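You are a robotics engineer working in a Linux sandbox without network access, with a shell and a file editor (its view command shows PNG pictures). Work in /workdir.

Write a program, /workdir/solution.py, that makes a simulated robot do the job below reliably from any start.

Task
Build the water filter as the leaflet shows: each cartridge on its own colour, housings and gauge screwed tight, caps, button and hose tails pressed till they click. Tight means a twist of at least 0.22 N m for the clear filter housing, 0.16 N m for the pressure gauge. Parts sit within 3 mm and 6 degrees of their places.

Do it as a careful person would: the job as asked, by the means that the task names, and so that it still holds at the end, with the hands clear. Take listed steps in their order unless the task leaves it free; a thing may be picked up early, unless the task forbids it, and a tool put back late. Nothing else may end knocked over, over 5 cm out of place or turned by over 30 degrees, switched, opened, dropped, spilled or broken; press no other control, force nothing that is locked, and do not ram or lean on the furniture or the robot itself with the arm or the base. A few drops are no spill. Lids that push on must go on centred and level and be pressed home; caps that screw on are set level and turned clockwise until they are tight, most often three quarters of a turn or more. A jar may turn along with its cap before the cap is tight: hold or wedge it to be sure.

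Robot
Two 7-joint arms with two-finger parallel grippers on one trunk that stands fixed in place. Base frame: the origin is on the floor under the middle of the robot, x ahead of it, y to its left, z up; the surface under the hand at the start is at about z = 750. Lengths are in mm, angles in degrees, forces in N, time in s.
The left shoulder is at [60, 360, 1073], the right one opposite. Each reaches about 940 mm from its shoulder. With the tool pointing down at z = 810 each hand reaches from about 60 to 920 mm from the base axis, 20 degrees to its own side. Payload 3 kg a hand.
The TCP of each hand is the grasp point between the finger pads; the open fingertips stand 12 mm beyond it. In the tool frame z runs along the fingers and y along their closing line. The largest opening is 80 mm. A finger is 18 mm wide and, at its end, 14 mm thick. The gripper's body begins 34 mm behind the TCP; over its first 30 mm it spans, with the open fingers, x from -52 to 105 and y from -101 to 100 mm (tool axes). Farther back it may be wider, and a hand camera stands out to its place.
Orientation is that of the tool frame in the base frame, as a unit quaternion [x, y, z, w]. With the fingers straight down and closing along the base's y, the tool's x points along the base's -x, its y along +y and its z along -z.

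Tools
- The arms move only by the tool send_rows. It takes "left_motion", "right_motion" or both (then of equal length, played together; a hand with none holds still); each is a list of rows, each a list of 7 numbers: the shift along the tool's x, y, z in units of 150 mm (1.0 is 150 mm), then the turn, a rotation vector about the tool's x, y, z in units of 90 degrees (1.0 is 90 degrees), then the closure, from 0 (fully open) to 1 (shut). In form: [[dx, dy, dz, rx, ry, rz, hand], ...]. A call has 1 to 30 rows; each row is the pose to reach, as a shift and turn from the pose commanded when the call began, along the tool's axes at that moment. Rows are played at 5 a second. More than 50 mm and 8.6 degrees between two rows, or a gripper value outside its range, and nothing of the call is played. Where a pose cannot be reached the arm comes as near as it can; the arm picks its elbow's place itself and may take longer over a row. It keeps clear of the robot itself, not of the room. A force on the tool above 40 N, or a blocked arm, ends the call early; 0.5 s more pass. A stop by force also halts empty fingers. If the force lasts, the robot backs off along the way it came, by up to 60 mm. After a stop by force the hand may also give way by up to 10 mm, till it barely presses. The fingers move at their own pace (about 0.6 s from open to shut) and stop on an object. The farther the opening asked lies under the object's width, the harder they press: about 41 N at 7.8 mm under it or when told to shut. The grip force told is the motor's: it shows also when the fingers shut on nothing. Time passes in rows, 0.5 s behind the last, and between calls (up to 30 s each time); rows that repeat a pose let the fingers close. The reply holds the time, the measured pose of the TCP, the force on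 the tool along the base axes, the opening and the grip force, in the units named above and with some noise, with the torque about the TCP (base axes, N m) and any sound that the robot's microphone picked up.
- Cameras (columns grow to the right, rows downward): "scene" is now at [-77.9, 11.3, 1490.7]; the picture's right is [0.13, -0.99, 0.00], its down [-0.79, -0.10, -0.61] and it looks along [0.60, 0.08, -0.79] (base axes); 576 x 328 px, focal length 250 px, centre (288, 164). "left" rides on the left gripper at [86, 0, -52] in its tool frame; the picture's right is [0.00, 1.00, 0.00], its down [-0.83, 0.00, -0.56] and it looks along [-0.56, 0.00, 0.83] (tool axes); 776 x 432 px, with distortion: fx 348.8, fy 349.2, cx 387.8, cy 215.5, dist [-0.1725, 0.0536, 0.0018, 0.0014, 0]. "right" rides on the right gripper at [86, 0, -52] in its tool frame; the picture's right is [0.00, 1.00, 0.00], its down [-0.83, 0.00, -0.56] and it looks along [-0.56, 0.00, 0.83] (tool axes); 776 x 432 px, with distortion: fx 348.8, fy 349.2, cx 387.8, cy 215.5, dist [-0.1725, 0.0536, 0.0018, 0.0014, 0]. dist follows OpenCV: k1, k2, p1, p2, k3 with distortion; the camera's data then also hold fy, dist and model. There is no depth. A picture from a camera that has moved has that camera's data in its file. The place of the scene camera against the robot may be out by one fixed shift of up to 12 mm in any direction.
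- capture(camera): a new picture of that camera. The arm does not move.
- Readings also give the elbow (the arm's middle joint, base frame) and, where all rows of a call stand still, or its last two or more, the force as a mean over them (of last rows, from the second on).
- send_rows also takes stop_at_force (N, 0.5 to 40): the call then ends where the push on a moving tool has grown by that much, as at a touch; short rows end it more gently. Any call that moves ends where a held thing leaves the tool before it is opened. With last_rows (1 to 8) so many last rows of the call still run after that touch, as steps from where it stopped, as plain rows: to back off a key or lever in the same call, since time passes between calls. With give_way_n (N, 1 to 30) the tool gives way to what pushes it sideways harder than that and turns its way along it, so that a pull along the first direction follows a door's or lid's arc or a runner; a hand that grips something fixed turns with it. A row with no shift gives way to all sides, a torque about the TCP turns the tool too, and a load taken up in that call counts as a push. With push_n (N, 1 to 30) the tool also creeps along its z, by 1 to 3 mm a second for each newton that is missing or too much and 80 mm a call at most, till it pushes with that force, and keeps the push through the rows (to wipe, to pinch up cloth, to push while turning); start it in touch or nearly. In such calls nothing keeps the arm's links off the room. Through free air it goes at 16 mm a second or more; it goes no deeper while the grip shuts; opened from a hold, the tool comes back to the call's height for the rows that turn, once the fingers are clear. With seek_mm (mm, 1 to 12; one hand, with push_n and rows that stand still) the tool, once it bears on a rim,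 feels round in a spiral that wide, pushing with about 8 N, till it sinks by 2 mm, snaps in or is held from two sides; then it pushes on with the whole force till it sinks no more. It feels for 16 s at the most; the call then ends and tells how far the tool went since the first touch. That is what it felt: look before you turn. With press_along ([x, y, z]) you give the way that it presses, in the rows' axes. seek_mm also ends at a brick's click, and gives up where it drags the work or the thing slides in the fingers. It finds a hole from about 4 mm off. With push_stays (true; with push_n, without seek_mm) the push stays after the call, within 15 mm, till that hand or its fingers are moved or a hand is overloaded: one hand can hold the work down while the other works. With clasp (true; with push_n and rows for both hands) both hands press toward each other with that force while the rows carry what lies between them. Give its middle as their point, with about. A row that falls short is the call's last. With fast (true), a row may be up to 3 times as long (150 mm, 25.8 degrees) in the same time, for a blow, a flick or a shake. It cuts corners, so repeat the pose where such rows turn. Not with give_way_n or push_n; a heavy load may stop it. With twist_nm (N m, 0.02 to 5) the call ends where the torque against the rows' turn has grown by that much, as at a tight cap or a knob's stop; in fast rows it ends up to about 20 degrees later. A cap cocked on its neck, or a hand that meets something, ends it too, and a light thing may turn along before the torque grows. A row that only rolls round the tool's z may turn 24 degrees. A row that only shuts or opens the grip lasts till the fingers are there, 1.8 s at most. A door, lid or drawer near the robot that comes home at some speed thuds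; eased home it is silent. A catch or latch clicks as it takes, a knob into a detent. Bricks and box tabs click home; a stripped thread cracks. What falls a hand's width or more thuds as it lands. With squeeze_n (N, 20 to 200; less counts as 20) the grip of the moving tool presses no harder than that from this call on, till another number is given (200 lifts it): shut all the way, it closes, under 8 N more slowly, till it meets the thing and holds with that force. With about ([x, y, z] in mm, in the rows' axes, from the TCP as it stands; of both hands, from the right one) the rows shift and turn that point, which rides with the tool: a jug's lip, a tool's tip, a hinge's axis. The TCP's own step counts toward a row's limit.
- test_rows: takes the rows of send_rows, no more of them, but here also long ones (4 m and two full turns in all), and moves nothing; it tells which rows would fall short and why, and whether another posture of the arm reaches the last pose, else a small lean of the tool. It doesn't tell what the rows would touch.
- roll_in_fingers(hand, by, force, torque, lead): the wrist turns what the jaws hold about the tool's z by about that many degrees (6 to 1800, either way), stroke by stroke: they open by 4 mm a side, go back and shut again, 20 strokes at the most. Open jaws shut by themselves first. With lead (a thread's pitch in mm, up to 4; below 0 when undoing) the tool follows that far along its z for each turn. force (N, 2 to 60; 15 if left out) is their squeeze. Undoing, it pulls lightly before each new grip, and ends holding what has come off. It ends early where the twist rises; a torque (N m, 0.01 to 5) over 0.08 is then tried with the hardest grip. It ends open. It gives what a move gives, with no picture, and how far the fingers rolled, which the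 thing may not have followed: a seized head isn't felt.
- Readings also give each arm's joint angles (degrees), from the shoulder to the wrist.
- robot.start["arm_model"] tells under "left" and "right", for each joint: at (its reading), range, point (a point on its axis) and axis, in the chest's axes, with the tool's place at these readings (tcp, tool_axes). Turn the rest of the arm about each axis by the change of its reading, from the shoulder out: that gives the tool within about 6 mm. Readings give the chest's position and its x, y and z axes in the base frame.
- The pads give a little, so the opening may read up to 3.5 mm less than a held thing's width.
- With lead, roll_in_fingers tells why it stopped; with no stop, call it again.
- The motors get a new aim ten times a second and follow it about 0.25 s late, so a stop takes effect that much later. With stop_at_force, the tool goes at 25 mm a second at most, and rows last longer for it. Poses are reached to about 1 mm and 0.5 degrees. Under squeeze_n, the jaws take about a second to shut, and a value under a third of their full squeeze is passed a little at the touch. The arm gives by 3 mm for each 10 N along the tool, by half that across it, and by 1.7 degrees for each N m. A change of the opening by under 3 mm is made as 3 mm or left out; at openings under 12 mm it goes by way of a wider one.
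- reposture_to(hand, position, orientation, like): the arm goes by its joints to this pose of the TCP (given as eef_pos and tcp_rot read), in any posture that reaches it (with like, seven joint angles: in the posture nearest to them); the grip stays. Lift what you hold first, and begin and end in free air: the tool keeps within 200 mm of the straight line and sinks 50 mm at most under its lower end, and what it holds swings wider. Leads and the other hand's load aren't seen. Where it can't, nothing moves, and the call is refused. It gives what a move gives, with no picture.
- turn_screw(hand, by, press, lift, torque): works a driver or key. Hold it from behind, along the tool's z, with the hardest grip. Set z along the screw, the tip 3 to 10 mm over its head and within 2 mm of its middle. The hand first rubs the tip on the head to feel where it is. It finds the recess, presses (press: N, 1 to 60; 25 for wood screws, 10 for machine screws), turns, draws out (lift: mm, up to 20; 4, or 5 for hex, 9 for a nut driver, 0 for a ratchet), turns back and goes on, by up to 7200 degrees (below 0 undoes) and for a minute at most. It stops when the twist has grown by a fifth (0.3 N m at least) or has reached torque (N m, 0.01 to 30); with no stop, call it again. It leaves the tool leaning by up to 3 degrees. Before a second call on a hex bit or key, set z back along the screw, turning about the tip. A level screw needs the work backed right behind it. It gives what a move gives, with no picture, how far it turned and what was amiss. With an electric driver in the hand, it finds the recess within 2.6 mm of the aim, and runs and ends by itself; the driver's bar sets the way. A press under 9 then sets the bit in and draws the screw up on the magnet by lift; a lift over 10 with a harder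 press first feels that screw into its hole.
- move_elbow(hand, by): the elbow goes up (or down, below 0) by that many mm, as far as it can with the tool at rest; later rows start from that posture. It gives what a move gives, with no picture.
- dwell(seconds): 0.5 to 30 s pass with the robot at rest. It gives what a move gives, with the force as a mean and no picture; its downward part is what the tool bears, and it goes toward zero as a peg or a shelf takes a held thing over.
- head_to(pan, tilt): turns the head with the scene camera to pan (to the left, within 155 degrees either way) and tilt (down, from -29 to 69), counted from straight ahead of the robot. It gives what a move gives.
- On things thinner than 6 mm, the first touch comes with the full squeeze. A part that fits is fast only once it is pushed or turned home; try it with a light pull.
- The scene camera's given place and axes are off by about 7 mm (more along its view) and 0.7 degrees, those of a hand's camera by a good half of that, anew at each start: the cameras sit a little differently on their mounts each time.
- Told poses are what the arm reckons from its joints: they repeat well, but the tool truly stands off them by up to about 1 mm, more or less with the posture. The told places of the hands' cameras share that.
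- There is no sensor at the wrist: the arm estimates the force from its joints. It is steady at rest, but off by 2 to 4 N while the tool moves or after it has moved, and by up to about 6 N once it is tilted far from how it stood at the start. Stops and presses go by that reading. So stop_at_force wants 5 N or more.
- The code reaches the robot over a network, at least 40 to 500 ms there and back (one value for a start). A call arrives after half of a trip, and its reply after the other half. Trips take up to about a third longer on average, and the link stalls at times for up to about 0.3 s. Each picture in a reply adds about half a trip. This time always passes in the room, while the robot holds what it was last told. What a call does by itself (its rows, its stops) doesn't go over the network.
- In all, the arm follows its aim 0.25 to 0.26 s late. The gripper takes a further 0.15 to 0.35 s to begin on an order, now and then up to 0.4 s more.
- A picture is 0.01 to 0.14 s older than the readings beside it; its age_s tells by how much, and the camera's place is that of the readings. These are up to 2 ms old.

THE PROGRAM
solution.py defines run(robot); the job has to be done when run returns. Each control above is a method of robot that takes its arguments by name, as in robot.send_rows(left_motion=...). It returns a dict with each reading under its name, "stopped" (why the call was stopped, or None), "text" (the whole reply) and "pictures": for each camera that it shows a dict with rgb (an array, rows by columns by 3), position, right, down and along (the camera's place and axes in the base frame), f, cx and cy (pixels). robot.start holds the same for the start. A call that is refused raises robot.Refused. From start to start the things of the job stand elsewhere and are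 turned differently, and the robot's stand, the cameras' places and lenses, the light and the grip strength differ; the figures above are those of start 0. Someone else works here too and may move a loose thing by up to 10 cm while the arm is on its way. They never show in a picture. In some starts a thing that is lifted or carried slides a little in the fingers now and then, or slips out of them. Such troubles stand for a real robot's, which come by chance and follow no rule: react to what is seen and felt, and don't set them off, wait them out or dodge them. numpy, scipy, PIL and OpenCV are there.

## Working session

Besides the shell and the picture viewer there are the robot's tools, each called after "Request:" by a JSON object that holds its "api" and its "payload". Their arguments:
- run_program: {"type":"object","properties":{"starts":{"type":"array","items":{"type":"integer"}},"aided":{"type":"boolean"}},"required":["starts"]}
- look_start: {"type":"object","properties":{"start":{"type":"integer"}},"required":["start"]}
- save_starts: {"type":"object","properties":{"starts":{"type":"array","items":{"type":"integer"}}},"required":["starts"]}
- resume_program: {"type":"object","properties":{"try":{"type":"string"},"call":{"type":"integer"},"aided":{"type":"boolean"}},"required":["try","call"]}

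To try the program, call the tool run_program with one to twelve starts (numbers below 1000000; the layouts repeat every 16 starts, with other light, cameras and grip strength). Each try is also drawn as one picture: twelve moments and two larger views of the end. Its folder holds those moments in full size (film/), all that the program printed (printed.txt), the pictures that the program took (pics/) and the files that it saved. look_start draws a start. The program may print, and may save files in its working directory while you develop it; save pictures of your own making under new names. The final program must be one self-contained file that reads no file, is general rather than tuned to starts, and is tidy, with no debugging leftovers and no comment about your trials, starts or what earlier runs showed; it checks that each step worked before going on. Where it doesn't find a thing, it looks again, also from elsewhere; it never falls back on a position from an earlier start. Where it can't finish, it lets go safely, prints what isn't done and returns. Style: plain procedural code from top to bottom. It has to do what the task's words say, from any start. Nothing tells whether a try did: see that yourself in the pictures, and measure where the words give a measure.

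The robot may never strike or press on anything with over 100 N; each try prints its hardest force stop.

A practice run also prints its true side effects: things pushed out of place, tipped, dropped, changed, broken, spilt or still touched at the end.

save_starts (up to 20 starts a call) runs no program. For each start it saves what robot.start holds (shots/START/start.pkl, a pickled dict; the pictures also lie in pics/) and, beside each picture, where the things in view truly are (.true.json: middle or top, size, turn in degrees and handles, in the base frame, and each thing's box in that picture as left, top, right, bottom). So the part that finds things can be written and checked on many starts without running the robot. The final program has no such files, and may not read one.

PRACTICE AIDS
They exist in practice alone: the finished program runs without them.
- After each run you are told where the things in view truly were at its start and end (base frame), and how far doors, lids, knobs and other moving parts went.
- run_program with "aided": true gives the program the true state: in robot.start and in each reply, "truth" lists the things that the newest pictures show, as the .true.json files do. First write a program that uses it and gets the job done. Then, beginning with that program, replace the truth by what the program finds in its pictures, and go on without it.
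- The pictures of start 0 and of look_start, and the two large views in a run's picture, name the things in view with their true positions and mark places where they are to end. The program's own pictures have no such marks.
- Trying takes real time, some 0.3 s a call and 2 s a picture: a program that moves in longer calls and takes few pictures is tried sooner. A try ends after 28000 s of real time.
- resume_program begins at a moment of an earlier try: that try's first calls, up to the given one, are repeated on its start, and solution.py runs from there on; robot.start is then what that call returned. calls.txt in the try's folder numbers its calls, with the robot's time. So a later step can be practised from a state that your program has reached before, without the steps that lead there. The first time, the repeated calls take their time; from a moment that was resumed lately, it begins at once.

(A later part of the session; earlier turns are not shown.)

```bash
cd /workdir && ls && wc -l src/*.py
```

```text
__pycache__
dev0.py
e1.py
e2.py
e2h.py
e3.py
e4.py
e5.py
final.sh
ld.py
lg.sh
lint.py
mk.sh
mont.py
ov.py
pics
pm.py
pm2.py
rep.sh
runs
shots
sol.py
solution.py
src
src_018
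src_020
start0
sub.py
t1.py
t10.py
t11.py
t12.py
t13.py
t14.py
t15.py
t16.py
t17.py
t18.py
t19.py
t2.py
t20.py
t21.py
t22.py
t23.py
t24.py
t25.py
t26.py
t27.py
t28.py
t3.py
t4.py
t5.py
t6.py
t7.py
t8.py
t9.py
v
   67 src/a_head.py
   58 src/b_kin.py
  131 src/c_move.py
  160 src/d_cam.py
   54 src/dev.py
  139 src/e_model.py
  148 src/f_fit.py
  161 src/g_find.py
  120 src/h_clear.py
  173 src/i_look.py
  230 src/j_take.py
  261 src/k_mount.py
  108 src/l_run.py
 1810 total
```

```bash
cd /workdir && cat src/a_head.py src/b_kin.py src/c_move.py
```

```text
import cv2
import numpy as np
from scipy.spatial import cKDTree
from scipy.spatial.transform import Rotation

HANDS = ("left", "right")
OTHER = {"left": "right", "right": "left"}
SIDE = {"left": 1.0, "right": -1.0}
UP = np.array([0.0, 0.0, 1.0])
DOWN = np.diag([-1.0, 1.0, -1.0])           # fingers down, camera towards the robot

S = {}                                      # the robot, its last readings and all that is known of the bench


class Trouble(Exception):
    """A step did not go as planned."""


# ---------------------------------------------------------------- geometry

def unit(v):
    v = np.asarray(v, float)
    return v / np.maximum(np.linalg.norm(v, axis=-1, keepdims=True), 1e-9)


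def turn(axis, degrees):
    return Rotation.from_rotvec(unit(axis) * np.radians(degrees)).as_matrix()


def rotvec(matrix):
    return Rotation.from_matrix(matrix).as_rotvec(degrees=True)


def from_rotvec(degrees):
    return Rotation.from_rotvec(np.array(degrees, float), degrees=True).as_matrix()


def angle_of(matrix):
    return np.linalg.norm(rotvec(matrix), axis=-1)


def angle_between(a, b):
    return float(np.degrees(np.arccos(np.clip(unit(a) @ unit(b), -1, 1))))


def heading(degrees):
    a = np.radians(degrees)
    return np.stack([np.cos(a), np.sin(a), np.zeros_like(a)], -1)


def frame(z, x):
    """The axes with this z, and with x as near to the given one as can be."""
    z = unit(z)
    y = unit(np.cross(z, x))
    return np.stack([np.cross(y, z), y, z], -1)


def tool_down(yaw, lean=0.0):
    """The tool pointing down, turned by yaw; lean tips the camera's view towards straight down."""
    return turn(UP, yaw) @ turn([0, 1, 0], lean) @ DOWN


def swing(a, b):
    """The shortest turn that takes direction a to direction b."""
    axis = np.cross(a, b)
    return turn(axis, angle_between(a, b)) if np.linalg.norm(axis) > 1e-7 else np.eye(3)


# ---------------------------------------------------------------- arm kinematics

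def forward(hand, q):
    """For joint angles (n, 7): the TCPs, the tool axes, and a point on each joint and its axis."""
    model = S["arms"][hand]
    q = np.radians(np.atleast_2d(q) - model["at"])
    rot, shift = np.tile(np.eye(3), (len(q), 1, 1)), np.tile(S["chest"], (len(q), 1))
    points, axes = [], []
    for j in range(7):
        point, axis = model["point"][j], model["axis"][j]
        points.append(rot @ point + shift)
        axes.append(rot @ axis)
        k = np.array([[0, -axis[2], axis[1]], [axis[2], 0, -axis[0]], [-axis[1], axis[0], 0]])
        rot = rot @ (np.eye(3) + np.sin(q[:, j, None, None]) * k + (1 - np.cos(q[:, j, None, None])) * (k @ k))
        shift = points[-1] - rot @ point
    return rot @ model["tcp"] + shift, rot @ model["tool_axes"].T, np.stack(points, 1), np.stack(axes, 1)


def inverse(hand, p, rot, q, rounds=32):
    """Joint angles for the poses (n), starting at q, and how awkward each posture is (infinite: out of reach)."""
    low, high = S["arms"][hand]["range"].T
    p, rot = np.reshape(p, (-1, 3)), np.reshape(rot, (-1, 3, 3))
    q = np.array(np.broadcast_to(q, (len(p), 7)), float)
    for step in range(rounds + 1):
        tcp, tool, points, axes = forward(hand, q)
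        miss = np.hstack([(p - tcp) / 300, Rotation.from_matrix(rot @ tool.transpose(0, 2, 1)).as_rotvec()])
        if step == rounds:
            break
        jac = np.concatenate([np.cross(axes, tcp[:, None] - points) / 300, axes], 2)
        solver = jac @ np.linalg.inv(jac.transpose(0, 2, 1) @ jac + 4e-4 * np.eye(6))
        drift = np.zeros_like(q)
        if step < rounds - 6:
            drift = 0.25 * (np.exp((low - q) / 18) - np.exp((q - high) / 18))
            drift[:, 2] -= 0.12 * np.radians(q[:, 2])
        miss = miss - np.einsum("nji,nj->ni", jac, drift)
        change = np.degrees(drift + np.einsum("nji,ni->nj", solver, miss))
        change /= np.maximum(1, np.abs(change).max(1, keepdims=True) / 15)
        q = np.clip(q + change, low + 1, high - 1)
    room = np.minimum(q - low, high - q)
    room[:, 3] = np.minimum(room[:, 3], q[:, 3] - 32)
    awkward = ((np.maximum(30 - room, 0) / 8) ** 2).sum(1) + (q[:, 2] / 15) ** 2
    return q, np.where((np.linalg.norm(miss, axis=1) < 0.004) & (room.min(1) > 4), awkward, np.inf)


def postures(hand, p, rot):
    """The easiest elbow-up posture for each pose, and how awkward it is."""
    p, rot = np.reshape(p, (-1, 3)), np.reshape(rot, (-1, 3, 3))
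    low, high = S["arms"][hand]["range"][6]
    bearing = np.degrees(np.arctan2(p[:, 1] - 360 * SIDE[hand], p[:, 0] - 60))
    seed = np.tile([0.0, 5, 0, 120, 0, 60, 0], (len(p), 1))
    seed[:, 0] = -SIDE[hand] * bearing
    _, tool, _, _ = forward(hand, seed)
    rest = Rotation.from_matrix(tool.transpose(0, 2, 1) @ rot).as_quat()
    roll = SIDE[hand] * -np.degrees(2 * np.arctan2(rest[:, 2], rest[:, 3]))
    seed[:, 6] = np.clip((roll - (low + high) / 2 + 180) % 360 - 180 + (low + high) / 2, low + 5, high - 5)
    return inverse(hand, p, rot, seed)


# ---------------------------------------------------------------- moving

def call(name, **arguments):
    try:
        reply = getattr(S["robot"], name)(**arguments)
    except S["robot"].Refused as refusal:
        raise Trouble(f"{name} was refused: {refusal}")
    if "left_eef_pos" in reply:
        S["reading"] = reply
    heard = " ".join(text for text in reply["text"].splitlines() if text.startswith("heard"))
    S["clicked"] |= "snap" in heard or "click" in heard
    trace_call(name, arguments, reply)  #DEV
    return reply


def reading(hand, what):
    return np.array(S["reading"][f"{hand}_{what}"], float)


def tool_pose(hand):
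    return reading(hand, "eef_pos"), Rotation.from_quat(reading(hand, "tcp_rot")).as_matrix()


def aimed_pose(hand):
    """The pose that rows count from: between the last one asked for and the measured one."""
    p, rot = tool_pose(hand)
    aim = S["aim"].get(hand)
    if aim is None or np.linalg.norm(aim[0] - p) > 3 or angle_of(aim[1] @ rot.T) > 1.5:
        return p, rot
    return p + 0.6 * (aim[0] - p), from_rotvec(0.6 * rotvec(aim[1] @ rot.T)) @ rot


def arrived(hand, p, rot):
    here = tool_pose(hand)
    return np.linalg.norm(here[0] - p) < 4 and angle_of(here[1] @ rot.T) < 3


def send_rows(hand, steps, **options):
    """Play steps of a shift (mm) and a turn (degrees) along the tool's axes, and an opening (mm)."""
    rows = [[*(float(v) / 150 for v in shift), *(float(v) / 90 for v in spin), float(np.clip(1 - gap / 80, 0, 1))]
            for shift, spin, gap in steps]
    S["aim"][hand], S["gap"][hand], S["busy"] = None, steps[-1][2], hand
    reply = call("send_rows", **{hand + "_motion": rows}, **options)
    if held(hand) and S["gap"][hand] == 0 and reading(hand, "opening") < held(hand)["width"] - 3:
        held(hand)["width"] = reading(hand, "opening")
        raise Trouble(f"the {held(hand)['kind']} has slipped")
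    return reply


def send(hand, poses, **options):
    """Play these poses (base frame). Tells whether the call was stopped."""
    for first in range(0, len(poses), 30):
        (p0, rot0), some = aimed_pose(hand), poses[first:first + 30]
        if send_rows(hand, [(rot0.T @ (p - p0), rotvec(rot0.T @ rot), S["gap"][hand]) for p, rot in some], **options)["stopped"]:
            return True
        S["aim"][hand] = None if "push_n" in options else some[-1]
        if first + 30 < len(poses) and not arrived(hand, *some[-1]):
            return True
    return False


def line(start, end, step=40.0):
    """Poses along the straight way from start to end."""
    (p0, rot0), (p1, rot1) = start, end
    w = rotvec(rot1 @ rot0.T)
    n = int(max(np.linalg.norm(p1 - p0) / step, np.linalg.norm(w) / 7)) + 1
    return [(p0 + (p1 - p0) * i / n, from_rotvec(w * i / n) @ rot0) for i in range(1, n + 1)]


def move(hand, p, rot, step=30.0):
    """Go straight to a pose through free air."""
    if send(hand, line(aimed_pose(hand), (p, rot), step) + [(p, rot)]):
        raise Trouble(f"the {hand} hand was stopped on its way")


def feel_to(hand, p, rot, step=5.0):
    """Come into line with a pose and go to it along the fingers, ending at a touch. Tells how far short it fell."""
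    for _ in range(2):
        start = aimed_pose(hand)
        far = (p - start[0]) @ rot[:, 2]
        above, near = (p - rot[:, 2] * far, rot), (p - rot[:, 2] * min(far, 4), rot)
        stopped = send(hand, line(start, above, 5) + line(above, near, step) + line(near, (p, rot), 1.5), stop_at_force=7)
        short = float((p - tool_pose(hand)[0]) @ rot[:, 2])
        if not stopped or short < 1.5 or reading(hand, "force") @ rot[:, 2] < -5:
            break
    return short


def pull_free(hand, poses):
    """Play poses that lead away from the work, and come back if something heavy hangs on the hand."""
    start, before = aimed_pose(hand), reading(hand, "force")[2]
    if send(hand, poses, stop_at_force=7) and reading(hand, "force")[2] > min(before, 0) - 5:
        send(hand, line(aimed_pose(hand), poses[-1], 5))
    if reading(hand, "force")[2] < min(before, 0) - 5:
        send(hand, line(aimed_pose(hand), start, 3))
        return False
    return True


def back_off(hand, far):
    p, rot = aimed_pose(hand)
    move(hand, p - rot[:, 2] * far, rot, step=20)


def grip(hand, gap, squeeze=200):
    """Open or shut the fingers, and tell the opening."""
    S["gap"][hand] = gap
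    for _ in range(2):
        if not send(hand, [aimed_pose(hand)], squeeze_n=squeeze):
            break
    return float(reading(hand, "opening"))


def go_by_joints(hand, p, rot):
    quaternion, like = Rotation.from_matrix(rot).as_quat(), postures(hand, p, rot)[0][0]
    S["aim"][hand], S["busy"] = None, hand
    if call("reposture_to", hand=hand, position=p.tolist(), orientation=quaternion.tolist(), like=like.tolist())["stopped"]:
        raise Trouble(f"the {hand} arm was stopped on its way")


def begin(robot):
    start = robot.start
    S.update(robot=robot, reading=start, aim={}, gap={hand: 80.0 for hand in HANDS}, busy=HANDS[0], clicked=False, spot=None,
             failed=[], lost=set(), step=None, fix={}, mount={}, gain={}, things=[], leaflet=[], fixtures=[], chest=np.array(start["chest position"], float),
             arms={hand: {k: np.array(v) for k, v in start["arm_model"][hand].items()} for hand in HANDS})
    for hand in HANDS:
        S["arms"][hand]["axis"] = unit(S["arms"][hand]["axis"])
        picture, (p, rot) = start["pictures"][hand], tool_pose(hand)
        S["mount"][hand] = (rot.T @ (np.array(picture["position"]) - p),
                            rot.T @ np.array([picture[k] for k in ("right", "down", "along")]).T)
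```

```bash
cd /workdir && cat src/d_cam.py src/e_model.py
```

```text
# ---------------------------------------------------------------- cameras

def make_view(picture, hand=None):
    """A picture with its camera. For a hand camera the tool's pose at the moment of the picture is kept."""
    view = dict(hand=hand, rgb=picture["rgb"], smooth=cv2.GaussianBlur(picture["rgb"].astype(np.float32), (0, 0), 0.7),
                told=np.array(picture["position"], float),
                told_axes=Rotation.from_matrix(np.array([picture[k] for k in ("right", "down", "along")]).T).as_matrix(),
                focal=np.array([picture["f"], picture.get("fy", picture["f"])]),
                centre=np.array([picture["cx"], picture["cy"]]) - 0.5,
                dist=np.array(picture.get("dist", np.zeros(5)), float))
    if hand:
        place, axes = S["mount"][hand]
        view["tool_axes"] = view["told_axes"] @ axes.T
        view["tcp"] = view["told"] - view["tool_axes"] @ place
        view["gap"] = float(reading(hand, "opening"))
    return correct(view, S["fix"].get(hand, np.zeros(6)))


def correct(view, fix):
    """Shift (mm) and turn (degrees) the camera from its told place, in its own axes."""
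    view["eye"] = view["told"] + view["told_axes"] @ fix[:3]
    view["axes"] = view["told_axes"] @ from_rotvec(fix[3:])
    return view


def project(view, points):
    """Pixels of points (..., 3); what is behind the camera or far aside gets a place outside the picture."""
    c = (points - view["eye"]) @ view["axes"]
    z = np.maximum(c[..., 2], 1e-3)
    x, y = np.clip(c[..., 0] / z, -3, 3), np.clip(c[..., 1] / z, -3, 3)
    k1, k2, p1, p2, _ = view["dist"]
    r2 = x * x + y * y
    bend = 1 + k1 * r2 + k2 * r2 * r2
    return np.stack([x * bend + 2 * p1 * x * y + p2 * (r2 + 2 * x * x),
                     y * bend + p1 * (r2 + 2 * y * y) + 2 * p2 * x * y], -1) * view["focal"] + view["centre"]


def in_picture(view, px, border=4):
    return ((px > border) & (px < np.array(view["rgb"].shape[1::-1]) - 1 - border)).all(-1)


def camera_rays(view, pixels):
    k = np.array([[view["focal"][0], 0, view["centre"][0]], [0, view["focal"][1], view["centre"][1]], [0, 0, 1]])
    flat = cv2.undistortPointsIter(np.array(pixels, float).reshape(-1, 1, 2), k, view["dist"], None, None,
                                   (cv2.TERM_CRITERIA_COUNT, 25, 0))[:, 0]
    return unit(np.hstack([flat, np.ones((len(flat), 1))]))


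def meet(eye_a, ray_a, eye_b, ray_b):
    """For pairs of rays: their miss as an angle, and the point where they come closest."""
    normal, span = np.cross(ray_a, ray_b), eye_b - eye_a
    size = np.maximum((normal * normal).sum(-1), 1e-9)
    far_a, far_b = (np.cross(span, ray_b) * normal).sum(-1) / size, (np.cross(span, ray_a) * normal).sum(-1) / size
    miss = (span * normal).sum(-1) / np.sqrt(size) / np.maximum(np.hypot(far_a, far_b), 50)
    return miss, (eye_a + ray_a * far_a[:, None] + eye_b + ray_b * far_b[:, None]) / 2


def matched_rays(views):
    """Features seen in two pictures: the numbers of the pictures and the rays in the cameras' axes."""
    sift, found = cv2.SIFT_create(1500, contrastThreshold=0.012, enable_precise_upscale=True), []
    for view in views:
        keys, looks = sift.detectAndCompute(cv2.cvtColor(view["rgb"], cv2.COLOR_RGB2GRAY), None)
        keep = [i for i, key in enumerate(keys) if key.size < 14]
        found.append((camera_rays(view, [keys[i].pt for i in keep]), looks[keep]))
    pairs = []
    for i, a in enumerate(views):
        for j, b in enumerate(views[:i]):
            if np.linalg.norm(a["eye"] - b["eye"]) < 40:
                continue
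            best = cv2.BFMatcher().knnMatch(found[i][1], found[j][1], k=2)
            good = np.array([(m.queryIdx, m.trainIdx) for m, n in best if m.distance < 0.75 * n.distance], int).reshape(-1, 2)
            ray_a, ray_b = found[i][0][good[:, 0]], found[j][0][good[:, 1]]
            miss, points = meet(a["eye"], ray_a @ a["axes"].T, b["eye"], ray_b @ b["axes"].T)
            keep = (np.abs(miss) < 0.035) & (points[:, 2] > 700) & (points[:, 2] < np.minimum(a["eye"], b["eye"])[2] - 90)
            keep &= ((ray_a @ a["axes"].T) * (ray_b @ b["axes"].T)).sum(1) < 0.99
            pairs += [(i, j, *ra, *rb) for ra, rb in zip(ray_a[keep], ray_b[keep])]
    pairs = np.array(pairs).reshape(-1, 8)
    return pairs[:, 0].astype(int), pairs[:, 1].astype(int), pairs[:, 2:5], pairs[:, 5:]


def sample(image, pixels):
    pixels = np.asarray(pixels, np.float32)
    flat = pixels.reshape(-1, 2)
    flat = np.pad(flat, ((0, -len(flat) % 512 or 512 * (len(flat) == 0)), (0, 0))).reshape(-1, 512, 2)
    values = cv2.remap(image, flat, None, cv2.INTER_LINEAR, borderMode=cv2.BORDER_REPLICATE)
    return values.reshape((-1,) + image.shape[2:])[:pixels.size // 2].reshape(pixels.shape[:-1] + image.shape[2:])


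def edge_pixels(view, edges):
    """Pixels and outward normals of edge points, each given as (point, step along the edge, step outward)."""
    px = project(view, edges)
    normal = unit(px[:, 1] - px[:, 0])[:, ::-1] * [1, -1]
    return px[:, 0], normal * np.sign(((px[:, 2] - px[:, 0]) * normal).sum(1))[:, None]


def pad_edges(view):
    """The four edges of each black finger pad that the hand's own camera sees well."""
    along, edges = np.linspace(0, 1, 8)[:, None], []
    for side in (-1, 1):
        for a, b, out in (((8.34, 9.41, -3.6), (8.34, 9.41, 7.9), (0, 1, 0)), ((6.3, 8.06, -5.56), (-6.3, 8.06, -5.56), (0, 1, 0)),
                          ((8.34, 2.5, 9.94), (8.34, 7.9, 9.94), (0, 0, 1)), ((-8.34, 1.5, -5.56), (-8.34, 6.6, -5.56), (-1, 0, 0))):
            p = np.array(a) * (1 - along) + np.array(b) * along + [0, view["gap"] / 2, 0]
            edges.append(np.stack([p, p + 0.02 * (np.array(b) - a), p + 0.3 * np.array(out)], 1) * [1, side, 1])
    return edge_pixels(view, view["tcp"] + np.concatenate(edges) @ view["tool_axes"].T)


def find_pads(views):
    """Where the pads' edges are in the mean of one hand's pictures, in which all but the fingers is blurred."""
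    grey = cv2.GaussianBlur(np.mean([view["rgb"].mean(2) for view in views], 0).astype(np.float32) + 1, (0, 0), 1)
    shifts = np.stack(np.meshgrid(np.arange(-45, 46.0), np.arange(-45, 46.0)), -1).reshape(-1, 1, 2)
    steps, found = np.arange(-7, 7.01, 0.25), []
    for px, normal in zip(*(np.split(a, 2) for a in pad_edges(views[0]))):
        bright = lambda out: np.log(sample(grey, px + shifts + out * normal))
        px = px + shifts[(np.minimum(bright(2.5) - bright(-2.5), 0.7) - 0.5 * bright(-4)).mean(1).argmax()]
        profile = sample(grey, px[:, None] + normal[:, None] * steps[:, None])
        found.append(px + normal * peak_centre(profile[:, 4:] - profile[:, :-4], steps[2:-2])[:, None])
    return np.concatenate(found)


def peak_centre(strength, steps, best=None):
    """For each row, the middle of its highest (or the given) peak."""
    best = strength.argmax(1) if best is None else best
    weight = np.maximum(strength - 0.6 * strength[np.arange(len(best)), best, None], 0) + 1e-9
    weight = weight * (np.abs(steps - steps[best, None]) < 2.1)
    return (weight * steps).sum(1) / weight.sum(1)


def calibrate(views):
    """Find how the hand cameras really sit, from features seen in several pictures and from the finger pads."""
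    i, j, ray_a, ray_b = matched_rays(views)
    told, axes = np.array([v["told"] for v in views]), np.array([v["told_axes"] for v in views])
    hand_of = np.array([HANDS.index(v["hand"]) for v in views])
    own = [[v for v in views if v["hand"] == hand] for hand in HANDS]
    pads = [find_pads(group) for group in own]

    def misses(x):
        fixes = x[:12].reshape(2, 6)[hand_of] + x[12:].reshape(-1, 6)
        eyes, turned = told + np.einsum("nij,nj->ni", axes, fixes[:, :3]), axes @ from_rotvec(fixes[:, 3:])
        miss, points = meet(eyes[i], np.einsum("nij,nj->ni", turned[i], ray_a), eyes[j], np.einsum("nij,nj->ni", turned[j], ray_b))
        rows = [350 * miss]
        for group, found, fix in zip(own, pads, x[:12].reshape(2, 6)):
            px, normal = pad_edges(correct(group[0], fix))
            rows.append(((found - px) * normal).sum(1))
        return np.concatenate(rows), points

    spread = np.r_[np.tile([3, 3, 4, 0.3, 0.3, 0.3], 2), np.tile([0.3, 0.3, 0.3, 0.03, 0.03, 0.03], len(views))]
    x = np.zeros(len(spread))
    for n, scale in enumerate((15, 10, 6, 4, 3, 2, 1.5, 1, 0.7, 0.7, 0.7, 0.7)):
        miss, points = misses(x)
        if n % 4 == 0:
            jac = np.stack([(misses(x + 0.05 * e)[0] - miss) / 0.05 for e in np.eye(len(x))], 1)
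        weight = 1 / (scale ** 2 + miss ** 2)
        x -= np.linalg.solve(jac.T @ (jac * weight[:, None]) + np.diag(spread ** -2), jac.T @ (weight * miss) + x / spread ** 2)
    for group, hand, fix in zip(own, HANDS, x[:12].reshape(2, 6)):
        S["fix"][hand] = fix
        for view in group:
            correct(view, fix)
    return points[np.abs(miss[:len(i)]) < 0.7]



# ---------------------------------------------------------------- the things' shapes

TABLE_Z, MAT_Z, PUCK_Z = 750.0, 757.0, 769.3
# Round parts, from the socket up, as tubes: colour, inner radius, outer radius, from, to.
SHAPES = {
    "button": [("yellow", 0, 9.65, 0.4, 16.5), ("hole", 0, 3.8, 0, 0.4)],
    "tail": [("brass", 0, 8.55, 0.2, 16.2), ("brass", 0, 4.8, 16.2, 31.4), ("brass", 0, 4.3, 31.4, 35.8),
             ("hole", 0, 4.0, 0, 0.2), ("hole", 0, 2.4, 35.8, 36)],
    "gauge": [("steel", 0, 18.4, 12.5, 27.8), ("white", 0, 18.2, 27.8, 28.1), ("brass", 0, 10.5, 0, 12.5)],
    "ring": [("red", 23.1, 27.45, 0.7, 4.4)],
    "cap": [("green", 0, 12.55, 0.2, 13.3), ("hole", 0, 5, 0, 0.2)],
    "housing": [("pale", 0, 18.3, 135.7, 151.7), ("pale", 23, 27.9, 0.7, 13.4), ("clear", 0, 27, 13.4, 135.7)],
    "pin": [("wood", 0, 4.3, 0, 8)],
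}
COLOURS = ("white", "black", "orange")
for colour in COLOURS:
    SHAPES[colour] = [(colour, 0, 16, 7, 92), (colour, 0, 16.45, 92, 98.8), ("steel", 0, 5, 98.8, 105.8),
                      ("white" if colour == "white" else "steel", 0, 16.1, 0.4, 7), ("hole", 0, 6, 0, 0.4)]
# The base in its own axes: half length, half width, corner radius and height of the slab, and what stands on it.
HALF_X, HALF_Y, CORNER, SLAB = 134.4, 65.3, 20.0, 30.0
BOSSES = {"white": (-85.0, 21.0), "black": (0.0, 21.0), "orange": (85.0, 21.0)}
PEGS = {"in": (-107.0, -43.0), "gauge": (-42.5, -43.0), "button": (42.5, -43.0), "out": (107.0, -43.0)}
BOSS_TOP, SPIGOT_TOP, PEG_TOP = 46.0, 66.0, 40.0


def new_thing(kind, p, rot):
    """A thing: p is the middle of its foot or socket, and the last column of rot is its axis."""
    return dict(kind=kind, p=np.array(p, float), rot=np.array(rot, float), on=None)


def things_of(kind):
    return [thing for thing in S["things"] if thing["kind"] == kind]


def held(hand):
    return next((thing for thing in S["things"] if thing["on"] == hand), None)


def forget(thing):
    S["things"] = [other for other in S["things"] if other is not thing]
    S["lost"].add(thing["kind"])


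def carrier_pose(carrier):
    return tool_pose(carrier) if carrier in HANDS else (S["base"]["p"], S["base"]["rot"])


def attach(thing, carrier):
    """From now on the thing goes along with a hand or with the base."""
    p, rot = carrier_pose(carrier)
    thing.update(on=carrier, local=(rot.T @ (thing["p"] - p), rot.T @ thing["rot"]))


def follow():
    """Bring the places of held and mounted things up to date."""
    for thing in S["things"]:
        if thing["on"]:
            p, rot = carrier_pose(thing["on"])
            thing["p"], thing["rot"] = p + rot @ thing["local"][0], rot @ thing["local"][1]


def tilt_of(thing):
    return angle_between(thing["rot"][:, 2], UP)


def height_of(kind):
    return max(tube[-1] for tube in own_tubes(kind))


def radius_of(kind):
    return max(tube[4] for tube in own_tubes(kind))


def middle(thing):
    return thing["p"] + thing["rot"][:, 2] * height_of(thing["kind"]) / 2


def own_tubes(kind):
    """Colour, x, y, inner radius, outer radius, from, to."""
    if kind != "base":
        return [(c, 0, 0, *sizes) for c, *sizes in SHAPES[kind]]
    tubes = [("blue", x * (HALF_X - CORNER), y * (HALF_Y - CORNER), 0, CORNER, 2.2, SLAB - 1) for x in (-1, 1) for y in (-1, 1)]
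    for colour, (x, y) in BOSSES.items():
        tubes += [("white", x, y, 0, 21.7, SLAB + 1, BOSS_TOP - 0.6), (colour, x, y, 0, 18.3, BOSS_TOP - 0.6, BOSS_TOP),
                  (colour, x, y, 0, 5.7, BOSS_TOP, SPIGOT_TOP - 0.6)]
    return tubes + [({"gauge": "brass", "button": "white"}.get(name, "steel"), x, y, 0, 3.3, SLAB, PEG_TOP - 0.6)
                    for name, (x, y) in PEGS.items()]


def lowest(thing):
    axis = thing["rot"][:, 2]
    return thing["p"][2] + min(min(z0 * axis[2], z1 * axis[2]) - outer * np.hypot(*axis[:2])
                               for _, _, _, _, outer, z0, z1 in own_tubes(thing["kind"]))


def finger_boxes(gap):
    """Lower and upper corners in the tool's axes."""
    half = gap / 2
    boxes = [((-9, half, -6), (9, half + 14.5, 12)), ((-10, half + 8, -14), (10, half + 21, -5)),
             ((-11, half + 11, -34), (11, half + 27, -14))]
    return boxes + [((a[0], -b[1], a[2]), (b[0], -a[1], b[2])) for a, b in boxes]


def solids(things, clear_too=False):
    """The tubes (colour, foot, axis, radii, length) and boxes (colour, place, axes, corners) of these things."""
    tubes, boxes = [], []
    for thing in things:
        p, rot = thing["p"], thing["rot"]
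        tubes += [(c, p + rot @ (x, y, z0), rot[:, 2], inner, outer, z1 - z0)
                  for c, x, y, inner, outer, z0, z1 in own_tubes(thing["kind"]) if clear_too or c != "clear"]
        if thing["kind"] == "base":
            boxes += [("blue", p, rot, (-x, -y, 2.2), (x, y, SLAB - 1)) for x, y in ((HALF_X, HALF_Y - CORNER), (HALF_X - CORNER, HALF_Y))]
    return tubes, boxes


def cast(eye, targets, tubes, boxes):
    """For rays from the eye through the targets: the number of the first solid met (-1: none) and how far it is."""
    d, far = unit(targets - eye), [np.full((len(targets), 1), 1e6)]
    with np.errstate(invalid="ignore", divide="ignore"):
        if tubes:
            foot, axis, inner, outer, length = (np.array(column) for column in list(zip(*tubes))[1:])
            o = eye - foot
            oz, dz = (o * axis).sum(1), d @ axis.T
            a, b, c = 1 - dz * dz + 1e-14, d @ o.T - oz * dz, (o * o).sum(1) - oz * oz
            root, hole = np.sqrt(b * b - a * (c - outer ** 2)), np.sqrt(b * b - a * (c - inner ** 2))
            enter = np.maximum((-b - root) / a, np.minimum(-oz / dz, (length - oz) / dz))
            leave = np.minimum((-b + root) / a, np.maximum(-oz / dz, (length - oz) / dz))
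            enter = np.where((enter > (-b - hole) / a) & (enter < (-b + hole) / a), (-b + hole) / a, enter)
            far.append(np.where((enter < leave) & (enter > 0), enter, np.inf))
        if boxes:
            p, rot, low, high = (np.array(column, float) for column in list(zip(*boxes))[1:])
            o, e = np.einsum("bi,bij->jb", eye - p, rot)[:, None], d @ rot.transpose(2, 1, 0)
            one, two = (low.T[:, None] - o) / e, (high.T[:, None] - o) / e
            enter, leave = np.minimum(one, two).max(0), np.maximum(one, two).min(0)
            far.append(np.where((enter < leave) & (enter > 0), enter, np.inf))
    far = np.hstack(far)
    return far.argmin(1) - 1, far.min(1)
```

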